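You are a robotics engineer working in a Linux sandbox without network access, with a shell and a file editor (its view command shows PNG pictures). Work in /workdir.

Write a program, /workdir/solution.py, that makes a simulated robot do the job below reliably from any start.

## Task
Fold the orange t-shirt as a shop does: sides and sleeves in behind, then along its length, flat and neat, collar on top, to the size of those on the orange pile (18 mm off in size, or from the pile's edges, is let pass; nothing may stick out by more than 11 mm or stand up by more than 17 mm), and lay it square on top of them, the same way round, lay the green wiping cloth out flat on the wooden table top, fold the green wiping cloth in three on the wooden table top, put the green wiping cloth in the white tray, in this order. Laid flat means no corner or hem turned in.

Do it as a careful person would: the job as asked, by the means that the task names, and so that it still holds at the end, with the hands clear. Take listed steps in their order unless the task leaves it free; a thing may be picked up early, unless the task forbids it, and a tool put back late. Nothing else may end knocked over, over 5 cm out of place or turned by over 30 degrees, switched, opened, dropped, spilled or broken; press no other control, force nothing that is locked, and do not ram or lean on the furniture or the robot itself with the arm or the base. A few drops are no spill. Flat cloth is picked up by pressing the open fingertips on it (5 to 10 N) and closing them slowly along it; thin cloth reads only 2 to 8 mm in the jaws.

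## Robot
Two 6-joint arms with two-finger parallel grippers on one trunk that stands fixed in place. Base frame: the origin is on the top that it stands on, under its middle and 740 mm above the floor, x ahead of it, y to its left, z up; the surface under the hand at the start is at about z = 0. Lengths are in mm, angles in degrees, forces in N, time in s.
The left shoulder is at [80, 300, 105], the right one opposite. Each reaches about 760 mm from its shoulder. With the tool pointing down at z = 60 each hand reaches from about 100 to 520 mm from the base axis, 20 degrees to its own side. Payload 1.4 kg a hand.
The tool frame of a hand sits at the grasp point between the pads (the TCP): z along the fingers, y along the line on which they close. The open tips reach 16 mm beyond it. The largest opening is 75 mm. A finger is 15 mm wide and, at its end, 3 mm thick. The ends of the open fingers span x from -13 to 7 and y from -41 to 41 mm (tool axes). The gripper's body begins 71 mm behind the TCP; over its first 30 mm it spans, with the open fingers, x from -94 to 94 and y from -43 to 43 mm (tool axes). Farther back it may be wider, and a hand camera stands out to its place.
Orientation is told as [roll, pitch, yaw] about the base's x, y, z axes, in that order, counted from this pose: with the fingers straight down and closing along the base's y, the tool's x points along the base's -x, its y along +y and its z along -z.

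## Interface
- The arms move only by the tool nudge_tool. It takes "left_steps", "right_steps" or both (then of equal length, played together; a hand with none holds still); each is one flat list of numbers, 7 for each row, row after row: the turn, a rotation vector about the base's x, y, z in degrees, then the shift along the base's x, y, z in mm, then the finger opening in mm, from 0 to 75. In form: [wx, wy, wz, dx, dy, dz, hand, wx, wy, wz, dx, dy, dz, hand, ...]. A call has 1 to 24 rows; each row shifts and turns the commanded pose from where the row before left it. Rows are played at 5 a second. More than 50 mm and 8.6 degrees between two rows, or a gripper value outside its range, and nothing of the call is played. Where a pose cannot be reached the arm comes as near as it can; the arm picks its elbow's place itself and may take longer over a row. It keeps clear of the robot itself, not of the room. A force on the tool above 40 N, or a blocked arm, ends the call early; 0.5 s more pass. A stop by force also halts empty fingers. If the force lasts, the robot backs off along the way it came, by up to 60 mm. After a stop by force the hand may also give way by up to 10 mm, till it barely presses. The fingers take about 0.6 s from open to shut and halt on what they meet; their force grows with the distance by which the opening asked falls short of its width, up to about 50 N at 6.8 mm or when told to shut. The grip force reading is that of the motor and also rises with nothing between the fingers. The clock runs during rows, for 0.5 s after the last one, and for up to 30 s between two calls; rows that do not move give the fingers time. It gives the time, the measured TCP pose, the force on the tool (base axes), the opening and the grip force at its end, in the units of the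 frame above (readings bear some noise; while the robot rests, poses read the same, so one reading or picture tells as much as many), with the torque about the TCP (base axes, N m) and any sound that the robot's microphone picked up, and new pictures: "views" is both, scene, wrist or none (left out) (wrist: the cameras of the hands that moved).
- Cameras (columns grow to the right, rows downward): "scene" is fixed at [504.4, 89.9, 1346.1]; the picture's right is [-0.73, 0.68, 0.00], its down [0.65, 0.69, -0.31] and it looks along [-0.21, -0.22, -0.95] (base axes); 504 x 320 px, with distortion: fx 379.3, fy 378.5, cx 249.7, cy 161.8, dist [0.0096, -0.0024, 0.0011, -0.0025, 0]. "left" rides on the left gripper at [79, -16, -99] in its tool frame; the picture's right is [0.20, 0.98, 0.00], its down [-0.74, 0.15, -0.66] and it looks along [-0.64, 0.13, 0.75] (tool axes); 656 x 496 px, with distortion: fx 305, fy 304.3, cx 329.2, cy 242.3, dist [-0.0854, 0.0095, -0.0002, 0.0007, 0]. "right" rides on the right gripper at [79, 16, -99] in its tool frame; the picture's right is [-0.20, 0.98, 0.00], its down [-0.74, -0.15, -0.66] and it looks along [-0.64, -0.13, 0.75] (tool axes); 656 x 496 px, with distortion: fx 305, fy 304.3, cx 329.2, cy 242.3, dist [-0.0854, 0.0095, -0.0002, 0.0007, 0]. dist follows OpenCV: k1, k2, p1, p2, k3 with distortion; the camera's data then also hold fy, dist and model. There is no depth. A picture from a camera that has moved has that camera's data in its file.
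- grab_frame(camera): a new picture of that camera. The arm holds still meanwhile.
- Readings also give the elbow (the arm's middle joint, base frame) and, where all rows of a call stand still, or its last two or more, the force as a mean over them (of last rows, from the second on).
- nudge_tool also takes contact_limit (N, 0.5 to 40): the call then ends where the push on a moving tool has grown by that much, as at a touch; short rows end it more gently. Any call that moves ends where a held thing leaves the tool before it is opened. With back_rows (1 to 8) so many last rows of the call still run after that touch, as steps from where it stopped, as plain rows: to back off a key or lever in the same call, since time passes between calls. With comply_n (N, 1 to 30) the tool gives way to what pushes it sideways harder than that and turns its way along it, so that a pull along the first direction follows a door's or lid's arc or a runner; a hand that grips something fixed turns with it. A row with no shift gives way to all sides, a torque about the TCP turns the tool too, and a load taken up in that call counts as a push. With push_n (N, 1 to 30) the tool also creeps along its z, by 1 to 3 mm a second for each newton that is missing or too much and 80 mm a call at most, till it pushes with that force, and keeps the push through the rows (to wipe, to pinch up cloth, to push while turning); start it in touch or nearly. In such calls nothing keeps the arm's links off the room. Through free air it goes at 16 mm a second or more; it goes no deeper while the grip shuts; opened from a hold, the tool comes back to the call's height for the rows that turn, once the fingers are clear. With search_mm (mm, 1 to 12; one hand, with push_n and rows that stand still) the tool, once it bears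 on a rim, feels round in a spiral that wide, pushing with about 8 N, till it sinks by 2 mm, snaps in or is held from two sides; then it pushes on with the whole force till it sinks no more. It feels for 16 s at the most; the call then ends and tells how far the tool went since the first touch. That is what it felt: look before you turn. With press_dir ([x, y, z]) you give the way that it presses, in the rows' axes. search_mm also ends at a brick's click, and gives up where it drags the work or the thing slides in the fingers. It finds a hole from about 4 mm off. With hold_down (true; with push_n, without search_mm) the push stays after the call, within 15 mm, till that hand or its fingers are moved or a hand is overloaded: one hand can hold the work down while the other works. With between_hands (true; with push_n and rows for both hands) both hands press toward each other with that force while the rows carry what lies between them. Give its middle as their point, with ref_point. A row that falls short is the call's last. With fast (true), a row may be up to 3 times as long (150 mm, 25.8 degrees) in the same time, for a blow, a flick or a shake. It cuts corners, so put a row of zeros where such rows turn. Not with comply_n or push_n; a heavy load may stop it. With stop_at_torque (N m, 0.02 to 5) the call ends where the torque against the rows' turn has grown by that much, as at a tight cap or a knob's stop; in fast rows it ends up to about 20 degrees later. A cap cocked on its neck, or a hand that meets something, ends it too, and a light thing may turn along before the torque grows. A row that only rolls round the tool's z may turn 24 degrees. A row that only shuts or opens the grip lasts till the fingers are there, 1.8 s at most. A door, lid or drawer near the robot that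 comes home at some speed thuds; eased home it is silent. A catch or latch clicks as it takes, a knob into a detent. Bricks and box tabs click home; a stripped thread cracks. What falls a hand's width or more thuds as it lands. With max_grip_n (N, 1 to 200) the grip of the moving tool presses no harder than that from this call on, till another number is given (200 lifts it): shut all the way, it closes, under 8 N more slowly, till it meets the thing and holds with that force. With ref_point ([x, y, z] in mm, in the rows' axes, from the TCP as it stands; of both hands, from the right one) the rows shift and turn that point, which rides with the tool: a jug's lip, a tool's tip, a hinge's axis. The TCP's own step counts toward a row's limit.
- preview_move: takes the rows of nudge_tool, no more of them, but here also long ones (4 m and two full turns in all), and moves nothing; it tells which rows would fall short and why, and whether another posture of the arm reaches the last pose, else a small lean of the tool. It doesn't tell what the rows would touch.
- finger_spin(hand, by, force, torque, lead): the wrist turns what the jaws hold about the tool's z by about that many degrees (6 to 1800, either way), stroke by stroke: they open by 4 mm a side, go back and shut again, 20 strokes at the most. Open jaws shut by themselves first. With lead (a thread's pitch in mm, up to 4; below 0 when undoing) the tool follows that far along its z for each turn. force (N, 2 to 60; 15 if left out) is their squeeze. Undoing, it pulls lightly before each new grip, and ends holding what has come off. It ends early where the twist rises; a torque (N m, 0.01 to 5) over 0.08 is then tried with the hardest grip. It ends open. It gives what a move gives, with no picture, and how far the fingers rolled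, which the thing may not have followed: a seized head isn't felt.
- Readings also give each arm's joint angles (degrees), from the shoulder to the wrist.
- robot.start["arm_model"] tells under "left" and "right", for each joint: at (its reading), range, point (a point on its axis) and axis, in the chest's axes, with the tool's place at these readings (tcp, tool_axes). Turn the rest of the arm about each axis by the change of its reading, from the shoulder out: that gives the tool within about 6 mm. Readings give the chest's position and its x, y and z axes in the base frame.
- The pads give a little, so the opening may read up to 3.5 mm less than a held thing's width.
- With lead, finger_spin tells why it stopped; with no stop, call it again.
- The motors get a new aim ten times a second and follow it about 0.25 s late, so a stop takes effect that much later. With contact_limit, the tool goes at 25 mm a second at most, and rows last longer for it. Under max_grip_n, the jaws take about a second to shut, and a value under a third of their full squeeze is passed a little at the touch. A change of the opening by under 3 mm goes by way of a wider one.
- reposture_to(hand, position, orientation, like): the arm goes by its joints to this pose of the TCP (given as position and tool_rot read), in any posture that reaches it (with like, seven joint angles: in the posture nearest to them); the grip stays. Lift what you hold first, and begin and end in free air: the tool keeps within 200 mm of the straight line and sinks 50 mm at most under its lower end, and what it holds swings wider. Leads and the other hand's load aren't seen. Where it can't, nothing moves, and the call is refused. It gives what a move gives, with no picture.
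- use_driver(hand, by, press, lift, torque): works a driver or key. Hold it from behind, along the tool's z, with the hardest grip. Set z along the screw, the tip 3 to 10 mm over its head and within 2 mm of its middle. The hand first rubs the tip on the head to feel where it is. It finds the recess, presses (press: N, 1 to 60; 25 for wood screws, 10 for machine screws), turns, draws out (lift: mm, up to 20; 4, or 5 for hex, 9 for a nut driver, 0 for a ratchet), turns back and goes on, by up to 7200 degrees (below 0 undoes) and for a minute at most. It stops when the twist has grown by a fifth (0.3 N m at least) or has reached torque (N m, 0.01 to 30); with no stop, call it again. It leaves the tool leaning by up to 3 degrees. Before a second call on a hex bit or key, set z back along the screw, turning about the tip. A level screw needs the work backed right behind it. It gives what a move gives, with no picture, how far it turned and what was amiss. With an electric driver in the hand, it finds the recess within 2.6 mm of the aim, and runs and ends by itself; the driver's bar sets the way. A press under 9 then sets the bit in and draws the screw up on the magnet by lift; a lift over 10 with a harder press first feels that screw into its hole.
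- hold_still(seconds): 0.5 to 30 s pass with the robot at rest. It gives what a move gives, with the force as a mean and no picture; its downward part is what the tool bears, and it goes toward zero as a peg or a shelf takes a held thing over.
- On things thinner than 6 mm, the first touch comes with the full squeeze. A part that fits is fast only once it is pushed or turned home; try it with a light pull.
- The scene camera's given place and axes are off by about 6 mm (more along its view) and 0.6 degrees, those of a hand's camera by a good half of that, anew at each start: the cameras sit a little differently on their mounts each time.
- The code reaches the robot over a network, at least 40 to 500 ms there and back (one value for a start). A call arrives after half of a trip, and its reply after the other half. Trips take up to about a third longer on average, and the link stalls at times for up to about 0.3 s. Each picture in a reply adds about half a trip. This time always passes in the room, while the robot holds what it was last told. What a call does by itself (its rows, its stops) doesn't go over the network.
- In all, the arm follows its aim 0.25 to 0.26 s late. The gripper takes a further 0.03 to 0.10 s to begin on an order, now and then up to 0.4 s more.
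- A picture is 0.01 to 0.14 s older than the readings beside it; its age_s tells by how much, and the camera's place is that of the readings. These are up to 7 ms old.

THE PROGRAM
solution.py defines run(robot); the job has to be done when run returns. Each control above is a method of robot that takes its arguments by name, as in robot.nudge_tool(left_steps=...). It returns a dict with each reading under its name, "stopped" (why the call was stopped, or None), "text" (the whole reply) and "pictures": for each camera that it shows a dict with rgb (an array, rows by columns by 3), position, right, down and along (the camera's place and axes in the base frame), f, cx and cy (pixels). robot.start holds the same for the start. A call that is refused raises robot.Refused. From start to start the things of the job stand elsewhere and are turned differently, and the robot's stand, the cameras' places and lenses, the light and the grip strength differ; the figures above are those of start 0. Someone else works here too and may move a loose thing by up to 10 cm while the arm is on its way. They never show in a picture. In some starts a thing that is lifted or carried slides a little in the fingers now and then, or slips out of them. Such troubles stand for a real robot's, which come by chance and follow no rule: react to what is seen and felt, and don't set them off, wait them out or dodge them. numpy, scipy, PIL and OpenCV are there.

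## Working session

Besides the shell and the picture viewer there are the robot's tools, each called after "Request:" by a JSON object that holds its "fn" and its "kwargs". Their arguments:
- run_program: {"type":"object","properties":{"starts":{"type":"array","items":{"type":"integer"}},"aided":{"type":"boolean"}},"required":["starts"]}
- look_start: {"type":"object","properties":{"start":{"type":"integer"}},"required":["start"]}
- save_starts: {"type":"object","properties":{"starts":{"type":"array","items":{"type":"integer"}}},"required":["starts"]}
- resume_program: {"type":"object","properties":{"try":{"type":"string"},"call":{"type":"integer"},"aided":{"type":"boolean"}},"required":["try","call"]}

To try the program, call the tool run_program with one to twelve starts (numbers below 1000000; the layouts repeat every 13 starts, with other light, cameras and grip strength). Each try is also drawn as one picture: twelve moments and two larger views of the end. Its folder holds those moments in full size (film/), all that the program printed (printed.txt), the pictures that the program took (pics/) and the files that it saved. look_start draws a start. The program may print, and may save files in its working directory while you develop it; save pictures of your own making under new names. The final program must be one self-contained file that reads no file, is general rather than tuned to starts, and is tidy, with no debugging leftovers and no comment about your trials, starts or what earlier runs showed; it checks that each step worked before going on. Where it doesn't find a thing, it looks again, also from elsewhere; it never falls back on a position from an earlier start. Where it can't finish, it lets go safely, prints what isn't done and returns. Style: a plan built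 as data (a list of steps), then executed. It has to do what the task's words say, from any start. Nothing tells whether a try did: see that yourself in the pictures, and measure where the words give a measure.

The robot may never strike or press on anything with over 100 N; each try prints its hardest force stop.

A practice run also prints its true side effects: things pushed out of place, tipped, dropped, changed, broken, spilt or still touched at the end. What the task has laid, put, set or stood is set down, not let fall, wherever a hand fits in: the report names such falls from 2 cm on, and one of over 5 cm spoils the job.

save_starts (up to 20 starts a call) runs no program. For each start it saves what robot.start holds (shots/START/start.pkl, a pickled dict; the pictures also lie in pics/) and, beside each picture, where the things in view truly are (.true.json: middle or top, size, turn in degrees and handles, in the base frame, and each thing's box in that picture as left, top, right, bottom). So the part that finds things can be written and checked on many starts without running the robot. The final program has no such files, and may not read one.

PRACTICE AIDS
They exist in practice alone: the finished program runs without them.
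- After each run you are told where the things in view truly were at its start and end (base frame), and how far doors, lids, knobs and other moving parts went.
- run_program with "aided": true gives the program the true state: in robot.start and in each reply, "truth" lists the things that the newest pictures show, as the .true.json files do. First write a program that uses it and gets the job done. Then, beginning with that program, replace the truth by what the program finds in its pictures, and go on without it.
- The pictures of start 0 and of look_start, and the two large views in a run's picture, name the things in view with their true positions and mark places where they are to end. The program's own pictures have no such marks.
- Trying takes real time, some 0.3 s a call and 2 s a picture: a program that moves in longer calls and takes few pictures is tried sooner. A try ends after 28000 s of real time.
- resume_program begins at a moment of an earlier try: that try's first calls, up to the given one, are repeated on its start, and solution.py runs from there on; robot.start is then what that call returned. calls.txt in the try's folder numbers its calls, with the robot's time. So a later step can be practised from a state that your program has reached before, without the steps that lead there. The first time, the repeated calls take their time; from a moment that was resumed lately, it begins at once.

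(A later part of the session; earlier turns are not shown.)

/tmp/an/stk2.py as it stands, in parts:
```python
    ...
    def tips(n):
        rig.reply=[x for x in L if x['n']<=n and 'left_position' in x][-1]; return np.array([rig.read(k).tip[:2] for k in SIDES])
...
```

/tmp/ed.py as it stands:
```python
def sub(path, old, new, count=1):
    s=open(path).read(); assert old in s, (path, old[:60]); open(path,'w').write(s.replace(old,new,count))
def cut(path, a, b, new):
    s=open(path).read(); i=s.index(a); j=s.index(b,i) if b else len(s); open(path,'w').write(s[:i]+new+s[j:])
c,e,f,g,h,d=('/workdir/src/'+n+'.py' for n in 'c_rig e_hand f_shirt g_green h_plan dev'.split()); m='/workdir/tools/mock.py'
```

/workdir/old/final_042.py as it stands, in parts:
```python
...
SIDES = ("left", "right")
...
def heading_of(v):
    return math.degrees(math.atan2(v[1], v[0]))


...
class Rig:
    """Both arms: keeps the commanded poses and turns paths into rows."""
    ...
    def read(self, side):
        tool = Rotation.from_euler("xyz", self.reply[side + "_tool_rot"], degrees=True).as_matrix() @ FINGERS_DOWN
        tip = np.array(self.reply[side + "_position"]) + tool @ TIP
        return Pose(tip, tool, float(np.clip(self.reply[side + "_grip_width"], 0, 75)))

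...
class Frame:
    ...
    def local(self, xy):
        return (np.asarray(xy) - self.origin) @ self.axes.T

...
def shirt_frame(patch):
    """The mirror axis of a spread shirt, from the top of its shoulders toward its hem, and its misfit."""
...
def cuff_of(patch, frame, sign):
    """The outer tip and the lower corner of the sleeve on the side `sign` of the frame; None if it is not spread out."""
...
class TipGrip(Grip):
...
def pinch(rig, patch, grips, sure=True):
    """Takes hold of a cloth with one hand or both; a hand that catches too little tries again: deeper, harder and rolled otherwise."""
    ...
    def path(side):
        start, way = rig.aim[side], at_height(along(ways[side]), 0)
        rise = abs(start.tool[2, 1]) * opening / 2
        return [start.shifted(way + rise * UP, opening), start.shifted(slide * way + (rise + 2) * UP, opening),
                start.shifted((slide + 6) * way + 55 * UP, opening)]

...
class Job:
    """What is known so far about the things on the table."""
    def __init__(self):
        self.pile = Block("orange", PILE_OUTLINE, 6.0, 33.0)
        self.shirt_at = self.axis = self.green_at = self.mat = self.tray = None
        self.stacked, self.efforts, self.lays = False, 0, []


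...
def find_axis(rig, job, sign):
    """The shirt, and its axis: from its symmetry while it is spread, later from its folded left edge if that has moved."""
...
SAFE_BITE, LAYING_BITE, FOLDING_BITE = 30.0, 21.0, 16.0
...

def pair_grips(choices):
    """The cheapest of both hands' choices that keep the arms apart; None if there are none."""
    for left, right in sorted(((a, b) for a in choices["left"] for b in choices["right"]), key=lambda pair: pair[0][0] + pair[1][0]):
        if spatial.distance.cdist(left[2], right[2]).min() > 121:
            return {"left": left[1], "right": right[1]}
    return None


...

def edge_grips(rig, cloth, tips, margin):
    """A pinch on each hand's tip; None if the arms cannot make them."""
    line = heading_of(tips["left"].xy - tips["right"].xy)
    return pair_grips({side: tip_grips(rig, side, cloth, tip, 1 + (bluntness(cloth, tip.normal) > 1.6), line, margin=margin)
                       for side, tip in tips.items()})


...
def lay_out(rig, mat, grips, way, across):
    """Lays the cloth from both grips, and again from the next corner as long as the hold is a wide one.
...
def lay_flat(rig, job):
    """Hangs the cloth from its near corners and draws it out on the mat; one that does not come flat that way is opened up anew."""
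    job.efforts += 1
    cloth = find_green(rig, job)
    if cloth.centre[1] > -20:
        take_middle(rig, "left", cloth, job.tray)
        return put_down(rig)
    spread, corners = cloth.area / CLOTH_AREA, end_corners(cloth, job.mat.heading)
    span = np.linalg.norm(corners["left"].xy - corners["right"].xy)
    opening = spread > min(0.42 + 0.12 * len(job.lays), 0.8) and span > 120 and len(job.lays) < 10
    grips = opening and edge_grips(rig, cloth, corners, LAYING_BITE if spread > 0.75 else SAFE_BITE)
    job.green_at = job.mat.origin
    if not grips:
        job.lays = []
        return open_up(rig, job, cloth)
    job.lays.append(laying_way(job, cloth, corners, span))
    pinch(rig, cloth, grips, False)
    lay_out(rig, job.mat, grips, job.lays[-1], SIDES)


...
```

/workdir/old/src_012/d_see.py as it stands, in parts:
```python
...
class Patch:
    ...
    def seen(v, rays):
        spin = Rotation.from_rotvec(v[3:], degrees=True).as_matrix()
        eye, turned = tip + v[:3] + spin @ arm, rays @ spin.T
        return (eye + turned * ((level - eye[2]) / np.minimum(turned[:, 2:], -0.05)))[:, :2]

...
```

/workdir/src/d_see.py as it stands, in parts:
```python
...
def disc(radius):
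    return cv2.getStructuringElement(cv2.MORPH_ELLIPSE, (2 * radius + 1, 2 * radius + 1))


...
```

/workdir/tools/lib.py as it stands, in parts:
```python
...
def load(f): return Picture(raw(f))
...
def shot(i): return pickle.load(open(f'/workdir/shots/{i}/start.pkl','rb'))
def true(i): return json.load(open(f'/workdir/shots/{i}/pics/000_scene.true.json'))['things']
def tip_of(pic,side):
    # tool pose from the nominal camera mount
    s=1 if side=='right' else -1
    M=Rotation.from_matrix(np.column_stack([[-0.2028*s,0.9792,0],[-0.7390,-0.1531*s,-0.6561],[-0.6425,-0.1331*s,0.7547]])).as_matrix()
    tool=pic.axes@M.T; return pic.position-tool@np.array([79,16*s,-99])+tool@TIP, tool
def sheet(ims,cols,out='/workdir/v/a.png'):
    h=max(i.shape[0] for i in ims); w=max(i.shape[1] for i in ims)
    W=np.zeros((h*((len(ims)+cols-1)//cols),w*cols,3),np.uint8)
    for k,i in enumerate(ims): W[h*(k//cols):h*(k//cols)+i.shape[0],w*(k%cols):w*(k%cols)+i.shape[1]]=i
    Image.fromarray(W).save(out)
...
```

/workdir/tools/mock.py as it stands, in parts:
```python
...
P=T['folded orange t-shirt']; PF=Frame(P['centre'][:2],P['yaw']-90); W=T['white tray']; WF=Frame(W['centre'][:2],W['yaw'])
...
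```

```bash
cd /workdir; grep -n "def cuff_of" -A22 src/d_see.py; grep -n "def shirt_frame" -A30 src/d_see.py; grep -n "^def align" -A45 src/d_see.py; grep -n "^class Sighting" -A40 src/d_see.py; grep -n "class Picture" -A25 src/b_cam.py; cat tools/lib.py | head -40
```

```text
318:def cuff_of(patch, frame, sign):
319-    """The outer tip and the lower corner of the sleeve on the side `sign` of the frame; None if it is not spread out."""
320-    local = frame.local(patch.outline) * [1, sign]
321-    body = np.median([side_of(patch, frame, u, sign) for u in np.linspace(0.6, 0.9, 7) * local[:, 0].max()])
322-    if local[:, 1].max() < max(body + 55, 225):
323-        return None
324-    sleeve = local[local[:, 1] > body + 20]
325-    tip, corner = sleeve[np.argmax(sleeve[:, 1])], sleeve[np.argmax(sleeve @ [1, 0.4])]
326-    return frame.place(*(tip * [1, sign])), frame.place(*(corner * [1, sign]))
327-
328-
329-def side_of(patch, frame, u, sign):
330-    """How far the patch reaches from the frame's axis at u, on the side `sign`."""
331-    local = frame.local(patch.outline)
332-    return (local[np.abs(local[:, 0] - u) < 8, 1] * sign).max(initial=-100)
300:def shirt_frame(patch):
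301-    """The mirror axis of a spread shirt, from the top of its shoulders toward its hem, and its misfit."""
302-    outline = patch.outline[::3]
303-
304-    def misfit(v):
305-        frame = Frame(patch.centre + v[1] * along(v[0] + 90), v[0])
306-        return patch.distance(frame.origin + (frame.local(outline) * [1, -1]) @ frame.axes)
307-
308-    start = min(np.arange(0, 180, 3.0), key=lambda heading: np.abs(misfit([heading, 0])).mean())
309-    fit = optimize.least_squares(misfit, [start, 0.0], loss="soft_l1", f_scale=3).x
310-    frame = Frame(patch.centre + fit[1] * along(fit[0] + 90), fit[0])
311-    local = frame.local(patch.outline)
312-    if local[np.argmax(np.abs(local[:, 1])), 0] > 0:
313-        frame = Frame(frame.origin, frame.heading + 180)
314-    top = frame.local(patch.outline)[:, 0].min()
315-    return Frame(frame.place(top, 0), frame.heading), float(np.abs(misfit(fit)).mean())
316-
317-
318-def cuff_of(patch, frame, sign):
319-    """The outer tip and the lower corner of the sleeve on the side `sign` of the frame; None if it is not spread out."""
320-    local = frame.local(patch.outline) * [1, sign]
321-    body = np.median([side_of(patch, frame, u, sign) for u in np.linspace(0.6, 0.9, 7) * local[:, 0].max()])
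322-    if local[:, 1].max() < max(body + 55, 225):
323-        return None
324-    sleeve = local[local[:, 1] > body + 20]
325-    tip, corner = sleeve[np.argmax(sleeve[:, 1])], sleeve[np.argmax(sleeve @ [1, 0.4])]
326-    return frame.place(*(tip * [1, sign])), frame.place(*(corner * [1, sign]))
327-
328-
329-def side_of(patch, frame, u, sign):
330-    """How far the patch reaches from the frame's axis at u, on the side `sign`."""
262:def align(thing, sightings, within=260.0, doubt=None):
263-    """Fits sightings to a patch or a block, as far as they lie `within` reach of their hands. Sets each one's share that fits.
264-
265-    A block's pose is fitted with them, as far as the doubt about it goes.
266-    """
267-    parts = []
268-    for sighting in sightings:
269-        points = sighting.cast(thing.level)[0]
270-        if len(points) >= 30:
271-            by_hand = sighting.spread > 0
272-            far = np.linalg.norm(points - sighting.pivot[:2], axis=1) * by_hand
273-            gate = 25 + 1.5 * sighting.spread + 0.1 * far
274-            outside, inside = (thing.distance(*sighting.cast(thing.level, inner=inner), thing.pose) for inner in (False, True))
275-            chosen = np.nonzero((far < within) & (np.abs(outside) < gate) & (inside < outside))[0]
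276-            if len(chosen) >= 30:
277-                chosen = chosen[::max(1, len(chosen) // 300)]
278-                parts.append((sighting, chosen, 1.5 + far[chosen] / 100 + 1.5 * (not by_hand)))
279-    if not parts:
280-        return
281-
282-    def gaps(values, k):
283-        sighting, chosen, noise = parts[k]
284-        return thing.distance(*sighting.cast(thing.level, values[6 * k:6 * k + 6], chosen), values[6 * len(parts):]) / noise
285-
286-    def misfit(values, reach):
287-        every = [gaps(values, k) for k in range(len(parts))]
288-        softened = [math.sqrt(40 / len(e)) * np.sign(e) * reach * np.sqrt(np.log1p((e / reach) ** 2)) for e in every]
289-        return np.concatenate(softened + [(values - prior) / doubt])
290-
291-    values = prior = np.concatenate([part[0].error for part in parts] + [thing.pose])
292-    doubt = np.concatenate([part[0].doubt for part in parts] + [thing.doubt if doubt is None else doubt])
293-    for reach in (8.0, 3.0, 1.5):
294-        values = optimize.least_squares(misfit, values, x_scale=doubt, max_nfev=20, args=(reach,)).x
295-    for k, (sighting, _, _) in enumerate(parts):
296-        sighting.error, sighting.fit = values[6 * k:6 * k + 6], float(np.mean(np.abs(gaps(values, k)) < 2))
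297-    thing.pose = values[6 * len(parts):]
298-
299-
300-def shirt_frame(patch):
301-    """The mirror axis of a spread shirt, from the top of its shoulders toward its hem, and its misfit."""
302-    outline = patch.outline[::3]
303-
304-    def misfit(v):
305-        frame = Frame(patch.centre + v[1] * along(v[0] + 90), v[0])
306-        return patch.distance(frame.origin + (frame.local(outline) * [1, -1]) @ frame.axes)
307-
223:class Sighting:
224-    """The edges of one colour in a picture, as rays from a camera whose pose is only roughly known.
225-
226-    A hand camera's error is a shift, which takes the hand's readings to the map, and a turn in the tool's axes about its tip.
227-    """
228-
229-    def __init__(self, picture, colour, hand=None, shift=(0, 0), spread=0.0, sag=0.0, skew=(0, 0, 0)):
230-        self.rays, self.inner_rays = (picture.rays(pixels) if len(pixels) else np.zeros((0, 3)) for pixels in picture.edge_pixels(colour))
231-        self.picture, self.position, self.spread, self.fit = picture, picture.position, spread, 0.0
232-        self.pivot, self.axes = (picture.position, np.eye(3)) if hand is None else (hand.tip, hand.tool)
233-        self.error = np.array([*shift, -sag, *skew], float)
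234-        self.doubt = np.full(6, 1e-3) if hand is None else np.array([spread, spread, 3.0, 1.7, 1.7, 3.0])
235-
236-    @property
237-    def shift(self):
238-        return self.error[:2]
239-
240-    def corrected(self, error):
241-        """The camera's place with that error, and by how much it is turned."""
242-        spin = Rotation.from_rotvec(self.axes @ error[3:], degrees=True).as_matrix()
243-        return self.pivot + error[:3] + spin @ (self.position - self.pivot), spin
244-
245-    def cast(self, level, error=None, chosen=slice(None), inner=False):
246-        """Where the rays meet a level, and the eye that they come from."""
247-        eye, spin = self.corrected(self.error if error is None else error)
248-        rays = (self.inner_rays if inner else self.rays)[chosen] @ spin.T
249-        return (eye + rays * ((level - eye[2]) / np.minimum(rays[:, 2:], -0.05)))[:, :2], eye
250-
251-    def close_up(self, patch, xy):
252-        """A patch as this sighting shows it round a point; what is out of its view stays as it was."""
253-        grid, camera = Grid(xy[0] + np.array([-100, 100]), xy[1] + np.array([-100, 100]), 1.5), copy.copy(self.picture)
254-        camera.position, spin = self.corrected(self.error)
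255-        camera.axes = spin @ camera.axes
256-        seen = grid.draw(camera, 1 - camera.hidden, patch.level, cv2.INTER_NEAREST) > 0
257-        mask = np.where(seen, grid.draw(camera, camera.score[patch.colour], patch.level) > 0,
258-                        patch.distance(grid.points()).reshape(grid.shape) < 0)
259-        return Patch(mask, patch.colour, patch.level, grid) if mask.sum() > 100 else None
260-
261-
262-def align(thing, sightings, within=260.0, doubt=None):
263-    """Fits sightings to a patch or a block, as far as they lie `within` reach of their hands. Sets each one's share that fits.
import sys,pickle,json,glob,os
for _f in ('a_kin','b_cam','c_rig','d_see'): exec(open(f'/workdir/src/{_f}.py').read())
from PIL import Image
np.set_printoptions(precision=1,suppress=True,linewidth=200)
def raw(f):
    d=json.load(open(f[:-4]+'.json')); d['rgb']=np.array(Image.open(f).convert('RGB')); return d
def load(f): return Picture(raw(f))
def pics(run,cam): return sorted(glob.glob(f'/workdir/runs/{run}/pics/*_{cam}.png'))
def shot(i): return pickle.load(open(f'/workdir/shots/{i}/start.pkl','rb'))
def true(i): return json.load(open(f'/workdir/shots/{i}/pics/000_scene.true.json'))['things']
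def tip_of(pic,side):
    # tool pose from the nominal camera mount
    s=1 if side=='right' else -1
    M=Rotation.from_matrix(np.column_stack([[-0.2028*s,0.9792,0],[-0.7390,-0.1531*s,-0.6561],[-0.6425,-0.1331*s,0.7547]])).as_matrix()
    tool=pic.axes@M.T; return pic.position-tool@np.array([79,16*s,-99])+tool@TIP, tool
def sheet(ims,cols,out='/workdir/v/a.png'):
    h=max(i.shape[0] for i in ims); w=max(i.shape[1] for i in ims)
    W=np.zeros((h*((len(ims)+cols-1)//cols),w*cols,3),np.uint8)
    for k,i in enumerate(ims): W[h*(k//cols):h*(k//cols)+i.shape[0],w*(k%cols):w*(k%cols)+i.shape[1]]=i
    Image.fromarray(W).save(out)
HALF=np.array([(3,0),(0,30),(-11,60),(1,82),(11,113),(37,170),(88,257),(106,278),(203,222),(197,184),(484,182)],float)
def true_patch(T):
    C=np.array(T['own_corners'])[:,:2]; n=np.array(T['neck'][:2])
    ax=unit((C[0]+C[1])/2-n); R=np.array([ax,[-ax[1],ax[0]]]).T
    poly=np.vstack([HALF,HALF[::-1]*[1,-1]])@R.T+n
    m=np.zeros(TABLE.shape,np.uint8); cv2.fillPoly(m,[np.round(TABLE.to_cells(poly)*16).astype(np.int32)],1,shift=4)
    return Patch(m>0)
```

```bash
cd /workdir; cat > /tmp/an/r121.py <<'E'
import sys
sys.path.insert(0,'/workdir/old')
exec(open('/workdir/tools/lib.py').read().split('HALF=')[0])
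exec(open('/workdir/old/final_042.py').read())
st=shot(121)
class R: start=st
rig=Rig(R()); job=Job()
print([ (t['name'],t.get('centre'),t.get('own_corners'),t.get('neck')) for t in true(121)][:1])
for f in ['002','040','079']:
    pic=load(f'/workdir/runs/042_start121/pics/{f}_scene.png')
    rig.views=lambda p: iter([pic])
    shirt,axis=find_axis(rig,job,1)
    cuff=cuff_of(shirt,axis,1)
    print(f,axis.origin,axis.heading,shirt_frame(shirt)[1],cuff, shirt.area)
    if cuff: print('normal',heading_of(cuff[1]-cuff[0])+90, [axis.local(c) for c in cuff])
    loc=axis.local(shirt.outline); 
    print(loc[loc[:,1]>150][::6].round().tolist())
for f in ['004','013','030']:
    p=load(f'/workdir/runs/042_start121/pics/{f}_right.png'); print(tip_of(p,'right')[0])
m=(shirt.field<0).astype(np.uint8)*255
Image.fromarray(m).resize((m.shape[1]*2,m.shape[0]*2)).save('/workdir/v/a.png')
E
python3 /tmp/an/r121.py
```

```text
[('orange t-shirt', [441.0, -249.0, 2.0], [[701.0, -67.0, 2.0], [701.0, -431.0, 3.0], [314.0, -524.0, 3.0], [314.0, 26.0, 3.0]], [217.0, -249.0, 2.0])]
002 [ 212.7 -252.1] 0.7206830113362912 2.675197752544837 (array([324.,  26.]), array([620., -42.])) 193124.0
normal 77.06194368281355 [array([114.8, 276.7]), array([409.9, 205. ])]
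[[491.0, 152.0], [491.0, 164.0], [490.0, 176.0], [478.0, 180.0], [466.0, 180.0], [454.0, 180.0], [442.0, 181.0], [430.0, 179.0], [418.0, 181.0], [406.0, 179.0], [406.0, 189.0], [408.0, 201.0], [404.0, 213.0], [392.0, 217.0], [380.0, 211.0], [378.0, 199.0], [382.0, 187.0], [378.0, 181.0], [366.0, 180.0], [354.0, 180.0], [342.0, 180.0], [330.0, 180.0], [318.0, 180.0], [306.0, 180.0], [294.0, 180.0], [282.0, 181.0], [270.0, 181.0], [258.0, 181.0], [246.0, 181.0], [234.0, 181.0], [222.0, 181.0], [210.0, 182.0], [202.0, 192.0], [206.0, 204.0], [210.0, 216.0], [202.0, 226.0], [190.0, 234.0], [178.0, 242.0], [166.0, 248.0], [155.0, 256.0], [143.0, 264.0], [131.0, 273.0], [119.0, 277.0], [107.0, 271.0], [99.0, 259.0], [92.0, 247.0], [84.0, 235.0], [76.0, 223.0], [70.0, 211.0], [62.0, 199.0], [56.0, 187.0], [50.0, 176.0], [43.0, 164.0], [39.0, 152.0]]
040 [ 211.3 -252.3] 0.7378927539522238 2.7273158802420467 (array([324.,  26.]), array([620., -42.])) 193164.0
normal 77.06194368281356 [array([116.3, 276.8]), array([411.4, 205. ])]
[[493.0, 152.0], [493.0, 164.0], [489.0, 176.0], [477.0, 180.0], [465.0, 180.0], [453.0, 180.0], [441.0, 179.0], [429.0, 179.0], [417.0, 181.0], [405.0, 179.0], [407.0, 191.0], [409.0, 203.0], [404.0, 213.0], [392.0, 217.0], [381.0, 209.0], [377.0, 197.0], [385.0, 185.0], [377.0, 179.0], [365.0, 180.0], [353.0, 180.0], [341.0, 180.0], [329.0, 180.0], [317.0, 180.0], [305.0, 180.0], [293.0, 181.0], [281.0, 181.0], [269.0, 181.0], [257.0, 181.0], [245.0, 181.0], [233.0, 181.0], [221.0, 181.0], [209.0, 184.0], [203.0, 194.0], [209.0, 206.0], [212.0, 218.0], [202.0, 228.0], [190.0, 236.0], [178.0, 244.0], [166.0, 250.0], [154.0, 258.0], [142.0, 264.0], [130.0, 273.0], [118.0, 277.0], [108.0, 269.0], [98.0, 257.0], [92.0, 245.0], [84.0, 233.0], [78.0, 221.0],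 [69.0, 209.0], [63.0, 197.0], [57.0, 186.0], [49.0, 174.0], [43.0, 162.0]]
079 [ 212.7 -252.2] 0.7234838070186811 2.4440089268538974 (array([324.,  26.]), array([618., -44.])) 193008.0
normal 76.60750224624891 [array([114.8, 276.8]), array([407.9, 203.1])]
[[491.0, 152.0], [491.0, 164.0], [488.0, 176.0], [476.0, 180.0], [464.0, 180.0], [452.0, 180.0], [440.0, 179.0], [428.0, 179.0], [416.0, 181.0], [404.0, 179.0], [406.0, 191.0], [408.0, 203.0], [396.0, 213.0], [384.0, 211.0], [378.0, 201.0], [380.0, 189.0], [380.0, 181.0], [368.0, 180.0], [356.0, 180.0], [344.0, 180.0], [332.0, 180.0], [320.0, 180.0], [308.0, 180.0], [296.0, 180.0], [284.0, 181.0], [272.0, 181.0], [260.0, 181.0], [248.0, 181.0], [236.0, 181.0], [224.0, 181.0], [212.0, 182.0], [202.0, 190.0], [206.0, 202.0], [210.0, 214.0], [204.0, 226.0], [192.0, 234.0], [180.0, 240.0], [168.0, 248.0], [157.0, 254.0], [145.0, 262.0], [133.0, 271.0], [121.0, 277.0], [109.0, 273.0], [99.0, 261.0], [92.0, 249.0], [86.0, 237.0], [78.0, 225.0], [70.0, 213.0], [64.0, 201.0], [58.0, 189.0], [50.0, 178.0], [43.0, 166.0], [39.0, 154.0]]
[469.7 -13.9  51.2]
[469.8 -10.1  52.4]
[464.8 -17.3  56.1]
```

View /workdir/v/a.png

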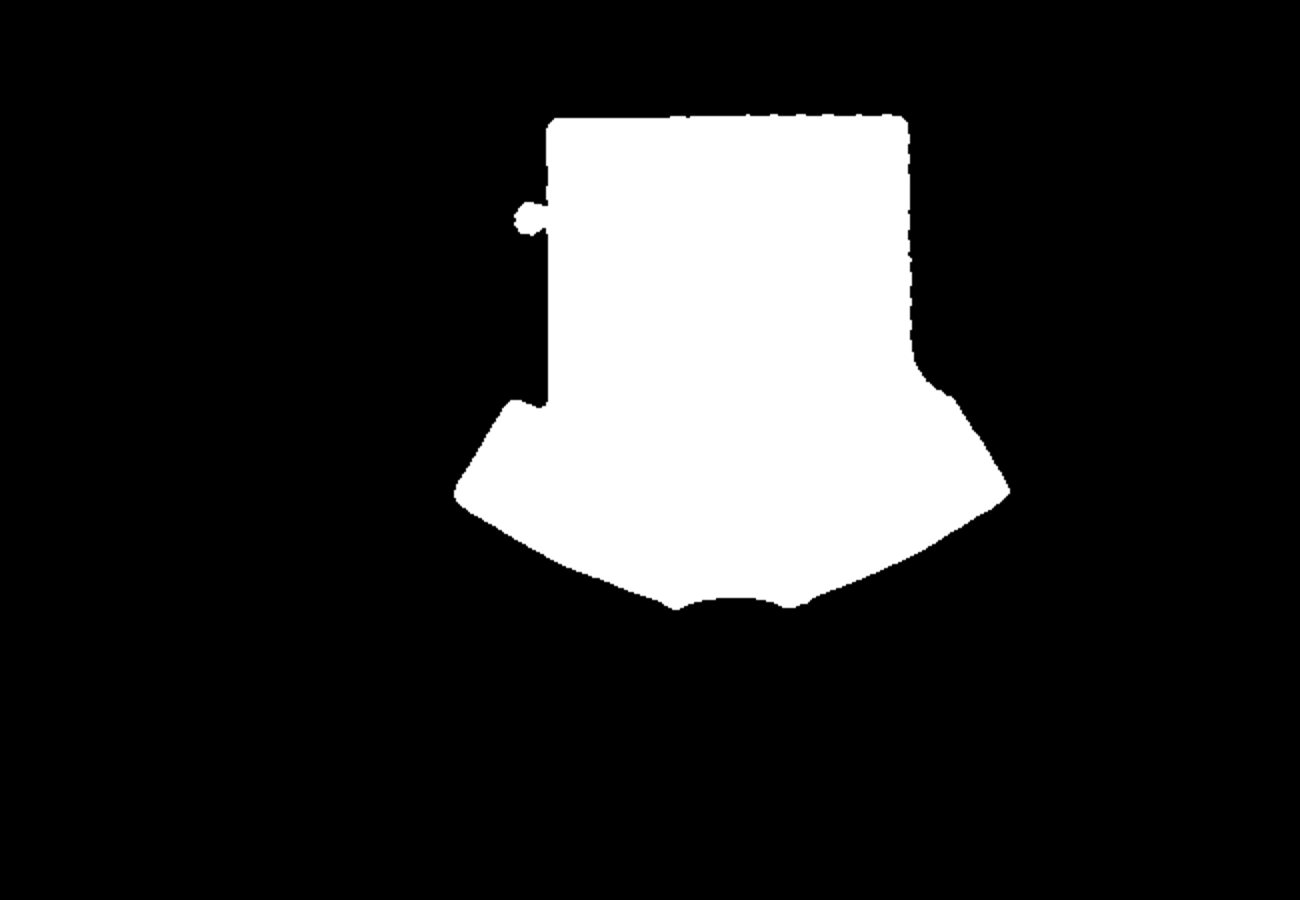

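```bash
cd /workdir; grep -n "score" src/b_cam.py src/d_see.py | head -20; grep -n "def patches" -B2 -A22 src/*.py | cut -d- -f3- | cut -c1-170; sed -n '/^class Picture/,/def rays/p' src/d_see.py src/b_cam.py | head -70
cat > /tmp/an/r121b.py <<'E'
exec(open('/workdir/tools/lib.py').read().split('HALF=')[0])
pic=load('/workdir/runs/042_start121/pics/002_scene.png')
s=pic.score['orange']
a=cv2.resize(np.clip(128+s/np.abs(s[100:220,150:260]).max()*127,0,255).astype(np.uint8)[40:300,100:360],(496,496))
a=np.dstack([a,a,a]); a[cv2.resize((s>0).astype(np.uint8)[40:300,100:360],(496,496),interpolation=0)>0,2]=0
calls=[l.split() for l in open('/workdir/runs/042_start119/calls.txt')]
print([ (c[0],c[1],c[3]) for c in calls if 282<float(c[1])<300])
fs=sorted(glob.glob('/workdir/runs/042_start119/pics/*.png'),key=lambda f:int(os.path.basename(f).split('_')[0]))
n=sum(1 for c in calls if c[3]=='grab_frame' and float(c[1])<283.5)
sel=fs[n+2:n+7]; print(sel)
sheet([a]+[np.array(Image.open(f).convert('RGB')) for f in sel],3)
E
python3 /tmp/an/r121b.py
```

```text
src/d_see.py:13:    """A camera's picture with its colours sorted: a score above zero means cloth of that colour."""
src/d_see.py:36:        self.score = {"orange": np.where(printed, np.maximum(orange, 0.1), orange), "green": -0.2 - self.red,
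src/d_see.py:83:        mask = ((TABLE.draw(self, self.score[colour], level) > 0) & within).astype(np.uint8)
src/d_see.py:90:        cloth = cv2.morphologyEx(ndimage.binary_fill_holes(self.score[colour] > 0).astype(np.uint8), cv2.MORPH_OPEN, disc(2))
src/d_see.py:257:        mask = np.where(seen, grid.draw(camera, camera.score[patch.colour], patch.level) > 0,
        return TABLE.draw(self, (mask & (self.hidden == 0)).astype(np.uint8), level, cv2.INTER_NEAREST) > 0

src/d_see.py:81:    def patches(self, colour, level, least_area, within=True):
        """The areas of that colour on the table map, largest first."""
        mask = ((TABLE.draw(self, self.score[colour], level) > 0) & within).astype(np.uint8)
        labels, _ = ndimage.label(cv2.morphologyEx(mask, cv2.MORPH_OPEN, disc(1)))
        areas = np.bincount(labels.ravel())[1:] * TABLE.cell ** 2
        return [Patch(labels == k + 1, colour, level) for k in np.argsort(-areas) if areas[k] >= least_area]

    def edge_pixels(self, colour):
        """Pixels where a thing of that colour borders on bare wood, and for each a point just inside it."""
        cloth = cv2.morphologyEx(ndimage.binary_fill_holes(self.score[colour] > 0).astype(np.uint8), cv2.MORPH_OPEN, disc(2))
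        wood = self.wood | ((colour == "green") & (self.red > 0.2) & (self.yellow > 0.1))
        wood = cv2.morphologyEx((wood & (cloth == 0)).astype(np.uint8), cv2.MORPH_OPEN, disc(2))
        dark = cv2.dilate(((self.bright < 40) & (self.red < 0.45) & (cloth == 0)).astype(np.uint8), disc(5)) * (colour != "green")
        rim = (cloth > cv2.erode(cloth, disc(1))) & (cv2.dilate(wood, disc(3)) > 0) & (dark == 0) & (self.hidden == 0)
        rows, cols = np.nonzero(rim)
        pixels, slopes = np.column_stack([cols, rows]).astype(float), np.gradient(cv2.GaussianBlur(cloth.astype(np.float32), (0, 0), 3))
        return pixels, pixels + 20 * np.column_stack([slope[rows, cols] for slope in slopes[::-1]])


def disc(radius):
    return cv2.getStructuringElement(cv2.MORPH_ELLIPSE, (2 * radius + 1, 2 * radius + 1))


class Picture(Camera):
    """A camera's picture with its colours sorted: a score above zero means cloth of that colour."""

    def __init__(self, picture):
        super().__init__(picture)
        smooth = cv2.GaussianBlur(self.rgb.astype(np.float32), (0, 0), 0.6)
        logs = np.log(smooth + 6)
        self.bright = smooth.max(axis=2)
        self.red, self.yellow = logs[..., 0] - logs[..., 1], logs[..., 1] - logs[..., 2]
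        warm = self.red[(self.bright > 70) & (self.yellow > 0.2) & (self.red > 0.05)]
        split = 0.38
        for _ in range(4):
            low, high = warm[warm < split], warm[warm >= split]
            if min(len(low), len(high)) > 500:
                split = float(np.clip((np.median(low) + np.median(high)) / 2, 0.32, 0.44))
        lit = np.percentile(self.bright[self.yellow > 0.2], 70) if len(warm) else 150
        split = split + 0.28 * np.maximum(1 - self.bright / lit, 0)
        self.wood = (self.red > -0.2) & (self.red < split) & (self.yellow > 0.1) & (self.bright > 35)
        tone = np.median((self.red + self.yellow)[self.wood & (self.yellow > 0.22)]) if self.wood.any() else 0.5
        grey = np.minimum(0.62 * tone - self.red - self.yellow, self.red + 0.2)
        white = np.minimum(grey, self.bright / 80 - 1)
        orange = np.minimum(self.red - split, self.yellow - 0.25)
        enclosed = cv2.morphologyEx(cv2.morphologyEx((orange > 0).astype(np.uint8), cv2.MORPH_OPEN, disc(1)), cv2.MORPH_CLOSE, disc(12))
        printed = ndimage.binary_fill_holes(enclosed) & (cv2.dilate((white > -0.2 * tone).astype(np.uint8), disc(3)) > 0)
        self.score = {"orange": np.where(printed, np.maximum(orange, 0.1), orange), "green": -0.2 - self.red,
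                      "white": np.minimum(grey, self.bright / 35 - 1)}
        self.hidden = np.zeros(self.wood.shape, np.uint8)

    def hide_gripper(self, pose):
        """Marks what the fingers and the gripper's body cover in a hand camera's picture."""
        parts = [[(x, sign * (pose.opening / 2 + y), z) for x, y, z in FINGER] for sign in (1, -1)] + [GRIPPER_BODY]
        for part in parts:
            pixels = self.project(pose.tcp + np.array(part) @ pose.tool.T)
            cv2.fillConvexPoly(self.hidden, cv2.convexHull(pixels[pixels[:, 0] > -5000].astype(np.int32)), 1)
        self.hidden = cv2.dilate(self.hidden, disc(9))

    def mount_error(self, hand):
        """How far a hand camera sits from its given place, in the tool's axes, going by the fingertips; None if they are unclear."""
        normals, ends = [], []
        for sign in (1, -1):
            end, inside = (hand.tcp + hand.tool @ [x, sign * (hand.opening / 2 + y), z] for x, y, z in ((5, 1.5, 16), (-6, 5, -8)))
            expected, seed = self.project([end, inside])
            col, row = seed.astype(int)
            dark = self.bright < 0.6 * self.bright[row, col] + 0.4 * np.percentile(self.bright[row - 45:row + 45, col - 45:col + 45], 75)
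            labels = ndimage.label(cv2.morphologyEx(dark.astype(np.uint8), cv2.MORPH_OPEN, disc(2)))[0]
            finger = np.argwhere((labels == labels[row, col]) & dark)[:, ::-1]
            near = finger[np.linalg.norm(finger - expected, axis=1) < 32]
            if len(near) < 100:
                return None
            reach = near @ unit(expected - seed)
            tip = near[reach > reach.max() - 2].mean(axis=0)
            if np.mean(np.linalg.norm(finger - tip, axis=1) < 10) * len(finger) > 125:
                return None
            ray = unit(self.rays(tip)[0])
            normals.append(np.eye(3) - np.outer(ray, ray))
            ends.append(end)
        eye = np.linalg.solve(sum(normals), sum(normal @ end for normal, end in zip(normals, ends)))
        sound = np.linalg.norm(normals[0] @ (eye - ends[0])) < 0.5 and np.linalg.norm(eye - self.position) < 16
        return (eye - self.position) @ hand.tool if sound else None

    def hide_arm(self, skeleton):
        radii = 55 * self.focal[0] / np.linalg.norm(skeleton - self.position, axis=1)
        for pixel, radius in zip(self.project(skeleton), radii):
            cv2.circle(self.hidden, (int(pixel[0]), int(pixel[1])), int(radius), 1, -1)

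    def mapped(self, mask, level):
        """A mask of the picture on the table map, without what the robot hides."""
        return TABLE.draw(self, (mask & (self.hidden == 0)).astype(np.uint8), level, cv2.INTER_NEAREST) > 0

    def patches(self, colour, level, least_area, within=True):
[('163', '283.2', 'nudge_tool'), ('164', '283.4', 'grab_frame'), ('165', '286.4', 'nudge_tool'), ('166', '286.6', 'grab_frame'), ('167', '288.7', 'nudge_tool'), ('168', '290.8', 'nudge_tool'), ('169', '291.0', 'grab_frame'), ('170', '294.1', 'nudge_tool'), ('171', '294.3', 'grab_frame'), ('172', '296.4', 'nudge_tool'), ('173', '298.6', 'nudge_tool'), ('174', '298.9', 'grab_frame')]
['/workdir/runs/042_start119/pics/193_scene.png', '/workdir/runs/042_start119/pics/195_left.png', '/workdir/runs/042_start119/pics/198_scene.png', '/workdir/runs/042_start119/pics/200_left.png', '/workdir/runs/042_start119/pics/203_scene.png']
```

View /workdir/v/a.png

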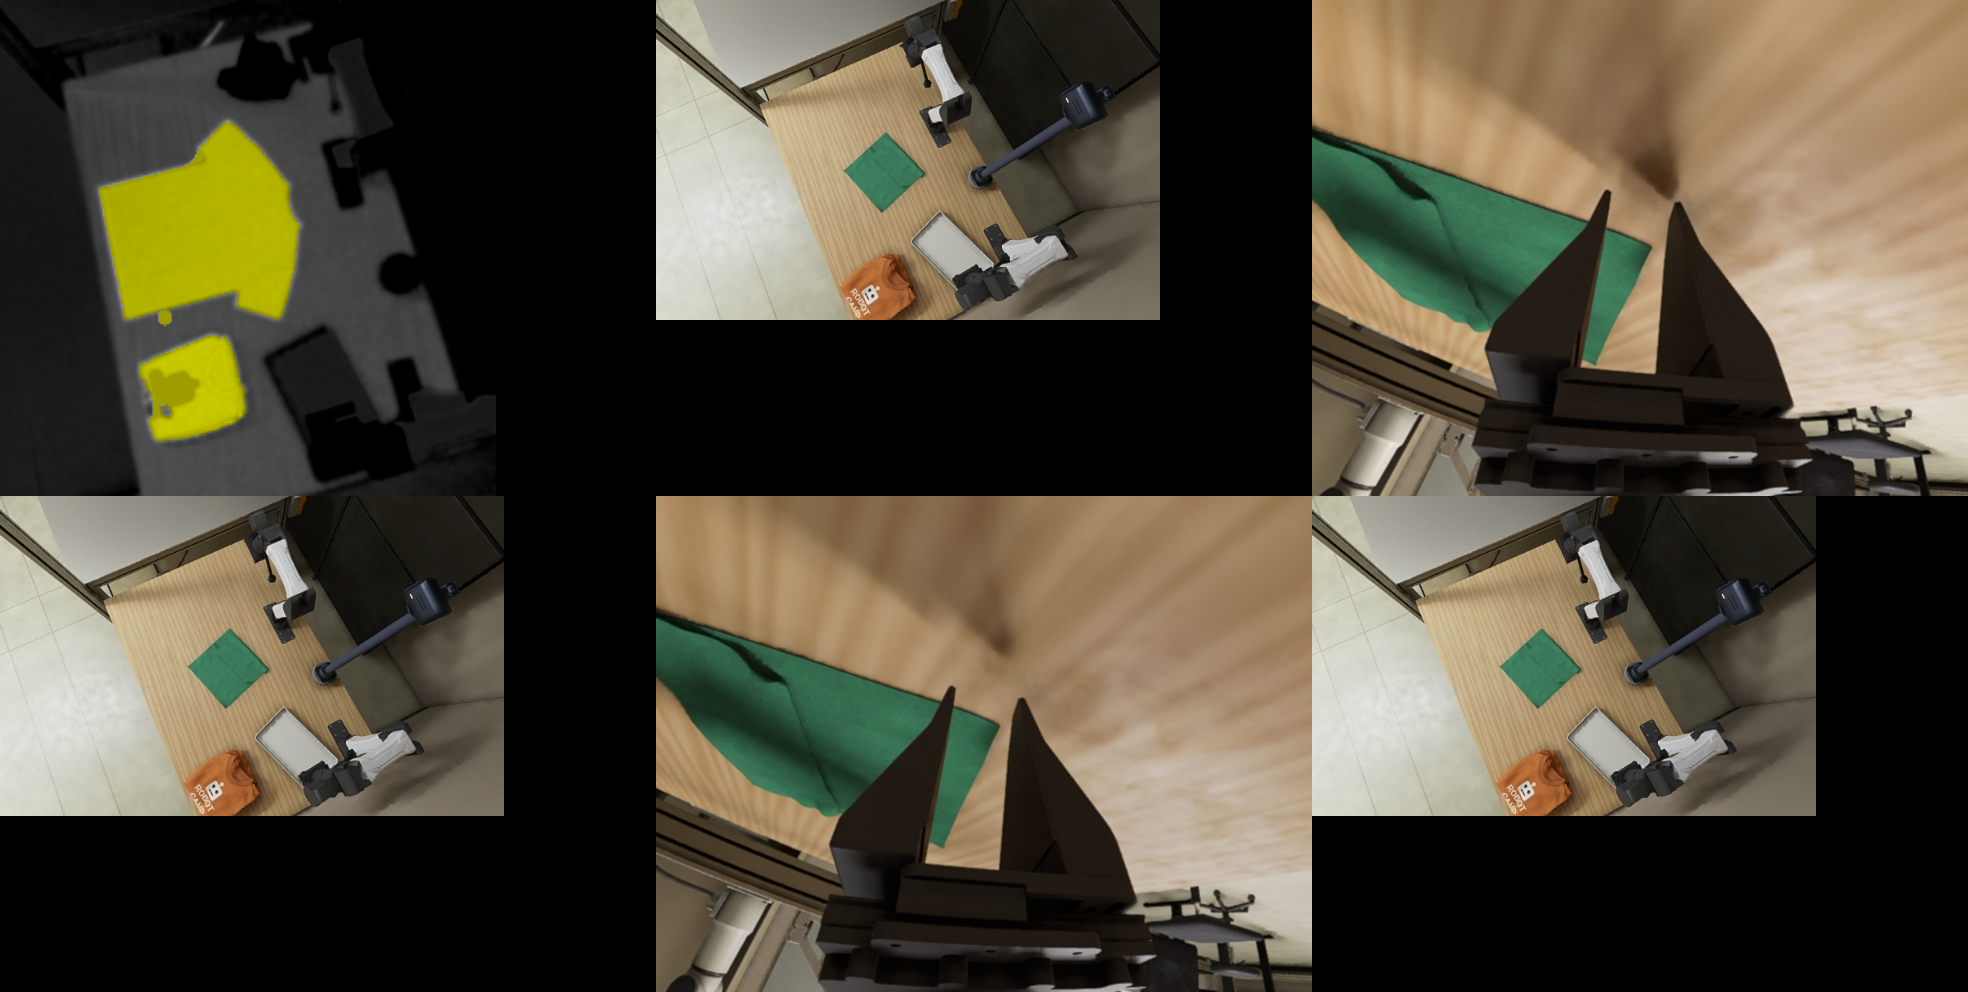

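```bash
cd /workdir; cat > /tmp/fix43.py <<'E'
exec(open('/tmp/ed.py').read())
d='/workdir/src/d_see.py'
sub(d,'''    tip, corner = sleeve[np.argmax(sleeve[:, 1])], sleeve[np.argmax(sleeve @ [1, 0.4])]
''','''    tip = sleeve[np.argmax(sleeve[:, 1])]
    cuff = sleeve[np.linalg.norm(sleeve - tip, axis=1) < 135]
    corner = cuff[np.argmax(cuff @ [1, 0.4])]
''')
sub(g,'''def pair_grips(choices):
    """The cheapest of both hands' choices that keep the arms apart; None if there are none."""''','''def pair_grips(choices, spare=0.0):
    """The cheapest of both hands' choices that keep the arms apart, with room to `spare`; None if there are none."""''')
sub(g,'.min() > 121:','.min() > 121 + spare:')
sub(g,'def edge_grips(rig, cloth, tips, margin):','def edge_grips(rig, cloth, tips, margin, spare=0.0):')
sub(g,'''                       for side, tip in tips.items()})
''','''                       for side, tip in tips.items()}, spare)
''')
sub(g,'''one that does not come flat that way is opened up anew."""
''','''one that does not come flat that way is opened up anew.

    After each failed pinch the arms keep farther apart.
    """
''')
sub(g,'LAYING_BITE if spread > 0.75 else SAFE_BITE)','LAYING_BITE if spread > 0.75 else SAFE_BITE, 15 * job.snags)')
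sub(g,'''        job.lays = []
''','''        job.lays, job.snags = [], 0
''')
sub(g,'''    pinch(rig, cloth, grips, False)
    lay_out(rig, job.mat, grips, job.lays[-1], SIDES)''','''    job.snags += 1
    pinch(rig, cloth, grips, False)
    job.snags = 0
    lay_out(rig, job.mat, grips, job.lays[-1], SIDES)''')
sub(f,'self.stacked, self.efforts, self.lays = False, 0, []','self.stacked, self.efforts, self.snags, self.lays = False, 0, 0, []')
sub(d,'''        printed = ndimage.binary_fill_holes(enclosed) & (cv2.dilate((white > -0.2 * tone).astype(np.uint8), disc(3)) > 0)
''','''        pale = cv2.dilate((white > -0.2 * tone).astype(np.uint8), disc(3))
        labels, _ = ndimage.label(pale)
        printed = ndimage.binary_fill_holes(enclosed) & np.isin(labels, labels[(pale > 0) & (white > -0.1 * tone)])
''')
E
python3 /tmp/fix43.py; cat > /tmp/an/cmp43.py <<'E'
import sys,glob,json,os,numpy as np
from PIL import Image
from multiprocessing import Pool
O={};exec(open('/workdir/old/final_042.py').read(),O)
N={}
for _f in ('a_kin','b_cam','c_rig','d_see'): exec(open(f'/workdir/src/{_f}.py').read(),N)
def raw(f):
    d=json.load(open(f[:-4]+'.json')); d['rgb']=np.array(Image.open(f).convert('RGB')); return d
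def one(f):
    r=raw(f); a=O['Picture'](r).score['orange']>0; b=N['Picture'](r).score['orange']>0
    return int((a!=b).sum()),f
fs=[]
for d in sorted(glob.glob('/workdir/runs/04[2]_start*')+glob.glob('/workdir/runs/039_start*')):
    p=sorted(glob.glob(d+'/pics/*.png'),key=lambda f:int(os.path.basename(f).split('_')[0]))[3:26]
    fs+=[f for f in p if 'scene' in f]
with Pool(8) as P: res=sorted(P.map(one,fs),reverse=True)
print(len(res),[(n,f.split('runs/')[1]) for n,f in res[:14]],sum(n>0 for n,_ in res))
ims=[];seen={}
for n,f in res:
    k=f.split('/pics')[0]
    if n==0 or seen.get(k,0)>=1: continue
    seen[k]=1
    r=raw(f); a=O['Picture'](r).score['orange']>0; b=N['Picture'](r).score['orange']>0
    im=r['rgb'].copy(); im[a&~b]=(0,0,255); ims.append(im)
ims=ims[:9]
W=np.zeros((960,1512,3),np.uint8)
for k,i in enumerate(ims): W[320*(k//3):320*(k//3)+320,504*(k%3):504*(k%3)+504]=i
Image.fromarray(W).save('/workdir/v/a.png')
E
OMP_NUM_THREADS=1 timeout 60 python3 /tmp/an/cmp43.py
```

```text
256 [(148, '039_start108/pics/002_scene.png'), (69, '042_start113/pics/098_scene.png'), (67, '042_start119/pics/110_scene.png'), (67, '042_start119/pics/108_scene.png'), (65, '039_start101/pics/101_scene.png'), (64, '039_start101/pics/099_scene.png'), (56, '039_start105/pics/096_scene.png'), (52, '042_start113/pics/100_scene.png'), (52, '039_start105/pics/111_scene.png'), (47, '042_start121/pics/040_scene.png'), (47, '042_start121/pics/002_scene.png'), (43, '039_start105/pics/058_scene.png'), (40, '042_start121/pics/079_scene.png'), (39, '042_start114/pics/061_scene.png')] 62
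```

View /workdir/v/a.png

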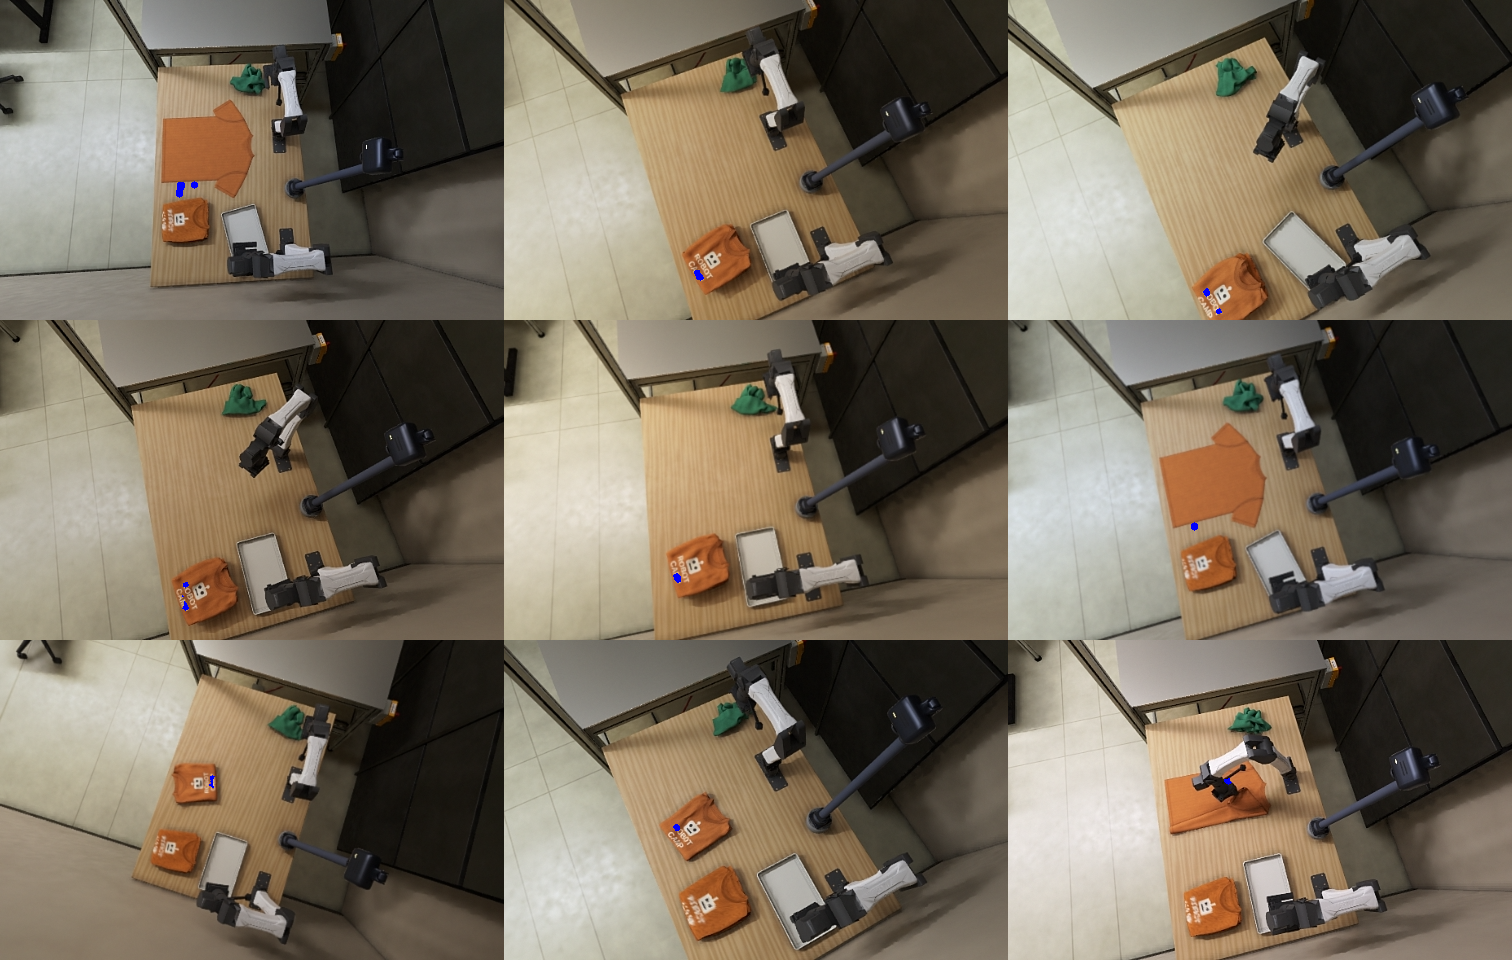

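```bash
cd /workdir; cat tools/mk.sh tools/build.sh; ls src drv 2>/dev/null; cat $(find . -name e18.py | head -1)
```

```text
#!/bin/bash
# mk.sh starts... : build, then mock
cd /workdir; tools/build.sh a_kin.py b_cam.py c_rig.py d_see.py e_hand.py f_shirt.py g_green.py h_plan.py dev.py ${DRV:-e17.py}
cp solution.py /tmp/sol_keep.py; sed -i -E 's/lies_flat, 30,/lies_flat, 4,/' solution.py
for s in "$@"; do timeout 280 python3 tools/mock.py $s 2>&1 | tail -5; grep -E "${PAT:-!!|SETBACK|LEFT}" /tmp/mock/log.txt | grep -v "{'lowleft': [-0-9]*}" | cut -c1-230 | head -${N:-24}; done
cp /tmp/sol_keep.py solution.py
#!/bin/bash
# usage: build.sh files...  (concatenates src parts into solution.py)
cd /workdir/src; cat "$@" > ../solution.py; python3 -m py_compile ../solution.py && echo built; rm -rf ../__pycache__; date
src:
a_kin.py
b_cam.py
c_rig.py
d_see.py
dev.py
e10.py
e11.py
e12.py
e13.py
e14.py
e15.py
e16.py
e17.py
e18.py
e19.py
e2.py
e20.py
e21.py
e3.py
e4.py
e5.py
e6.py
e7.py
e8.py
e9.py
e_hand.py
f_shirt.py
g_green.py
h_plan.py
var.py
x1.py
x2.py


def run(robot):
    rig=begin(robot); job=Job(); BUDGET[0]=2900
    left=execute(PLAN[:6],rig,job); log('LEFT',[s.aim for s in left],'wall',round(time.time()-rig.robot.t0))
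    if left: put_down(rig); return
    PHASE[0]='green'; log('ROUND',0)
    try:
        left=execute(PLAN[6:],rig,job); log('LEFT',[s.aim for s in left],'wall',round(time.time()-rig.robot.t0)); put_down(rig); rig.park()
        BUDGET[0]=1e9
        if not left and os.getcwd()!='/tmp/mock': inspect_tray(rig,job); inspect_pile(rig,job); rig.park()
    except TimeUp: log('TIMEUP')
```

```bash
cd /workdir; md5sum solution.py old/final_042.py; diff -r old/src_042 src | head -80
```

```text
5779d38a20840d87981b9dc11557d3d1  solution.py
5779d38a20840d87981b9dc11557d3d1  old/final_042.py
diff -r old/src_042/d_see.py src/d_see.py
35c35,37
<         printed = ndimage.binary_fill_holes(enclosed) & (cv2.dilate((white > -0.2 * tone).astype(np.uint8), disc(3)) > 0)
---
>         pale = cv2.dilate((white > -0.2 * tone).astype(np.uint8), disc(3))
>         labels, _ = ndimage.label(pale)
>         printed = ndimage.binary_fill_holes(enclosed) & np.isin(labels, labels[(pale > 0) & (white > -0.1 * tone)])
325c327,329
<     tip, corner = sleeve[np.argmax(sleeve[:, 1])], sleeve[np.argmax(sleeve @ [1, 0.4])]
---
>     tip = sleeve[np.argmax(sleeve[:, 1])]
>     cuff = sleeve[np.linalg.norm(sleeve - tip, axis=1) < 135]
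>     corner = cuff[np.argmax(cuff @ [1, 0.4])]
diff -r old/src_042/f_shirt.py src/f_shirt.py
20c20
<         self.stacked, self.efforts, self.lays = False, 0, []
---
>         self.stacked, self.efforts, self.snags, self.lays = False, 0, 0, []
diff -r old/src_042/g_green.py src/g_green.py
100,101c100,101
< def pair_grips(choices):
<     """The cheapest of both hands' choices that keep the arms apart; None if there are none."""
---
> def pair_grips(choices, spare=0.0):
>     """The cheapest of both hands' choices that keep the arms apart, with room to `spare`; None if there are none."""
103c103
<         if spatial.distance.cdist(left[2], right[2]).min() > 121:
---
>         if spatial.distance.cdist(left[2], right[2]).min() > 121 + spare:
120c120
< def edge_grips(rig, cloth, tips, margin):
---
> def edge_grips(rig, cloth, tips, margin, spare=0.0):
124c124
<                        for side, tip in tips.items()})
---
>                        for side, tip in tips.items()}, spare)
351c351,354
<     """Hangs the cloth from its near corners and draws it out on the mat; one that does not come flat that way is opened up anew."""
---
>     """Hangs the cloth from its near corners and draws it out on the mat; one that does not come flat that way is opened up anew.
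> 
>     After each failed pinch the arms keep farther apart.
>     """
360c363
<     grips = opening and edge_grips(rig, cloth, corners, LAYING_BITE if spread > 0.75 else SAFE_BITE)
---
>     grips = opening and edge_grips(rig, cloth, corners, LAYING_BITE if spread > 0.75 else SAFE_BITE, 15 * job.snags)
364c367
<         job.lays = []
---
>         job.lays, job.snags = [], 0
366a370
>     job.snags += 1
367a372
>     job.snags = 0
```

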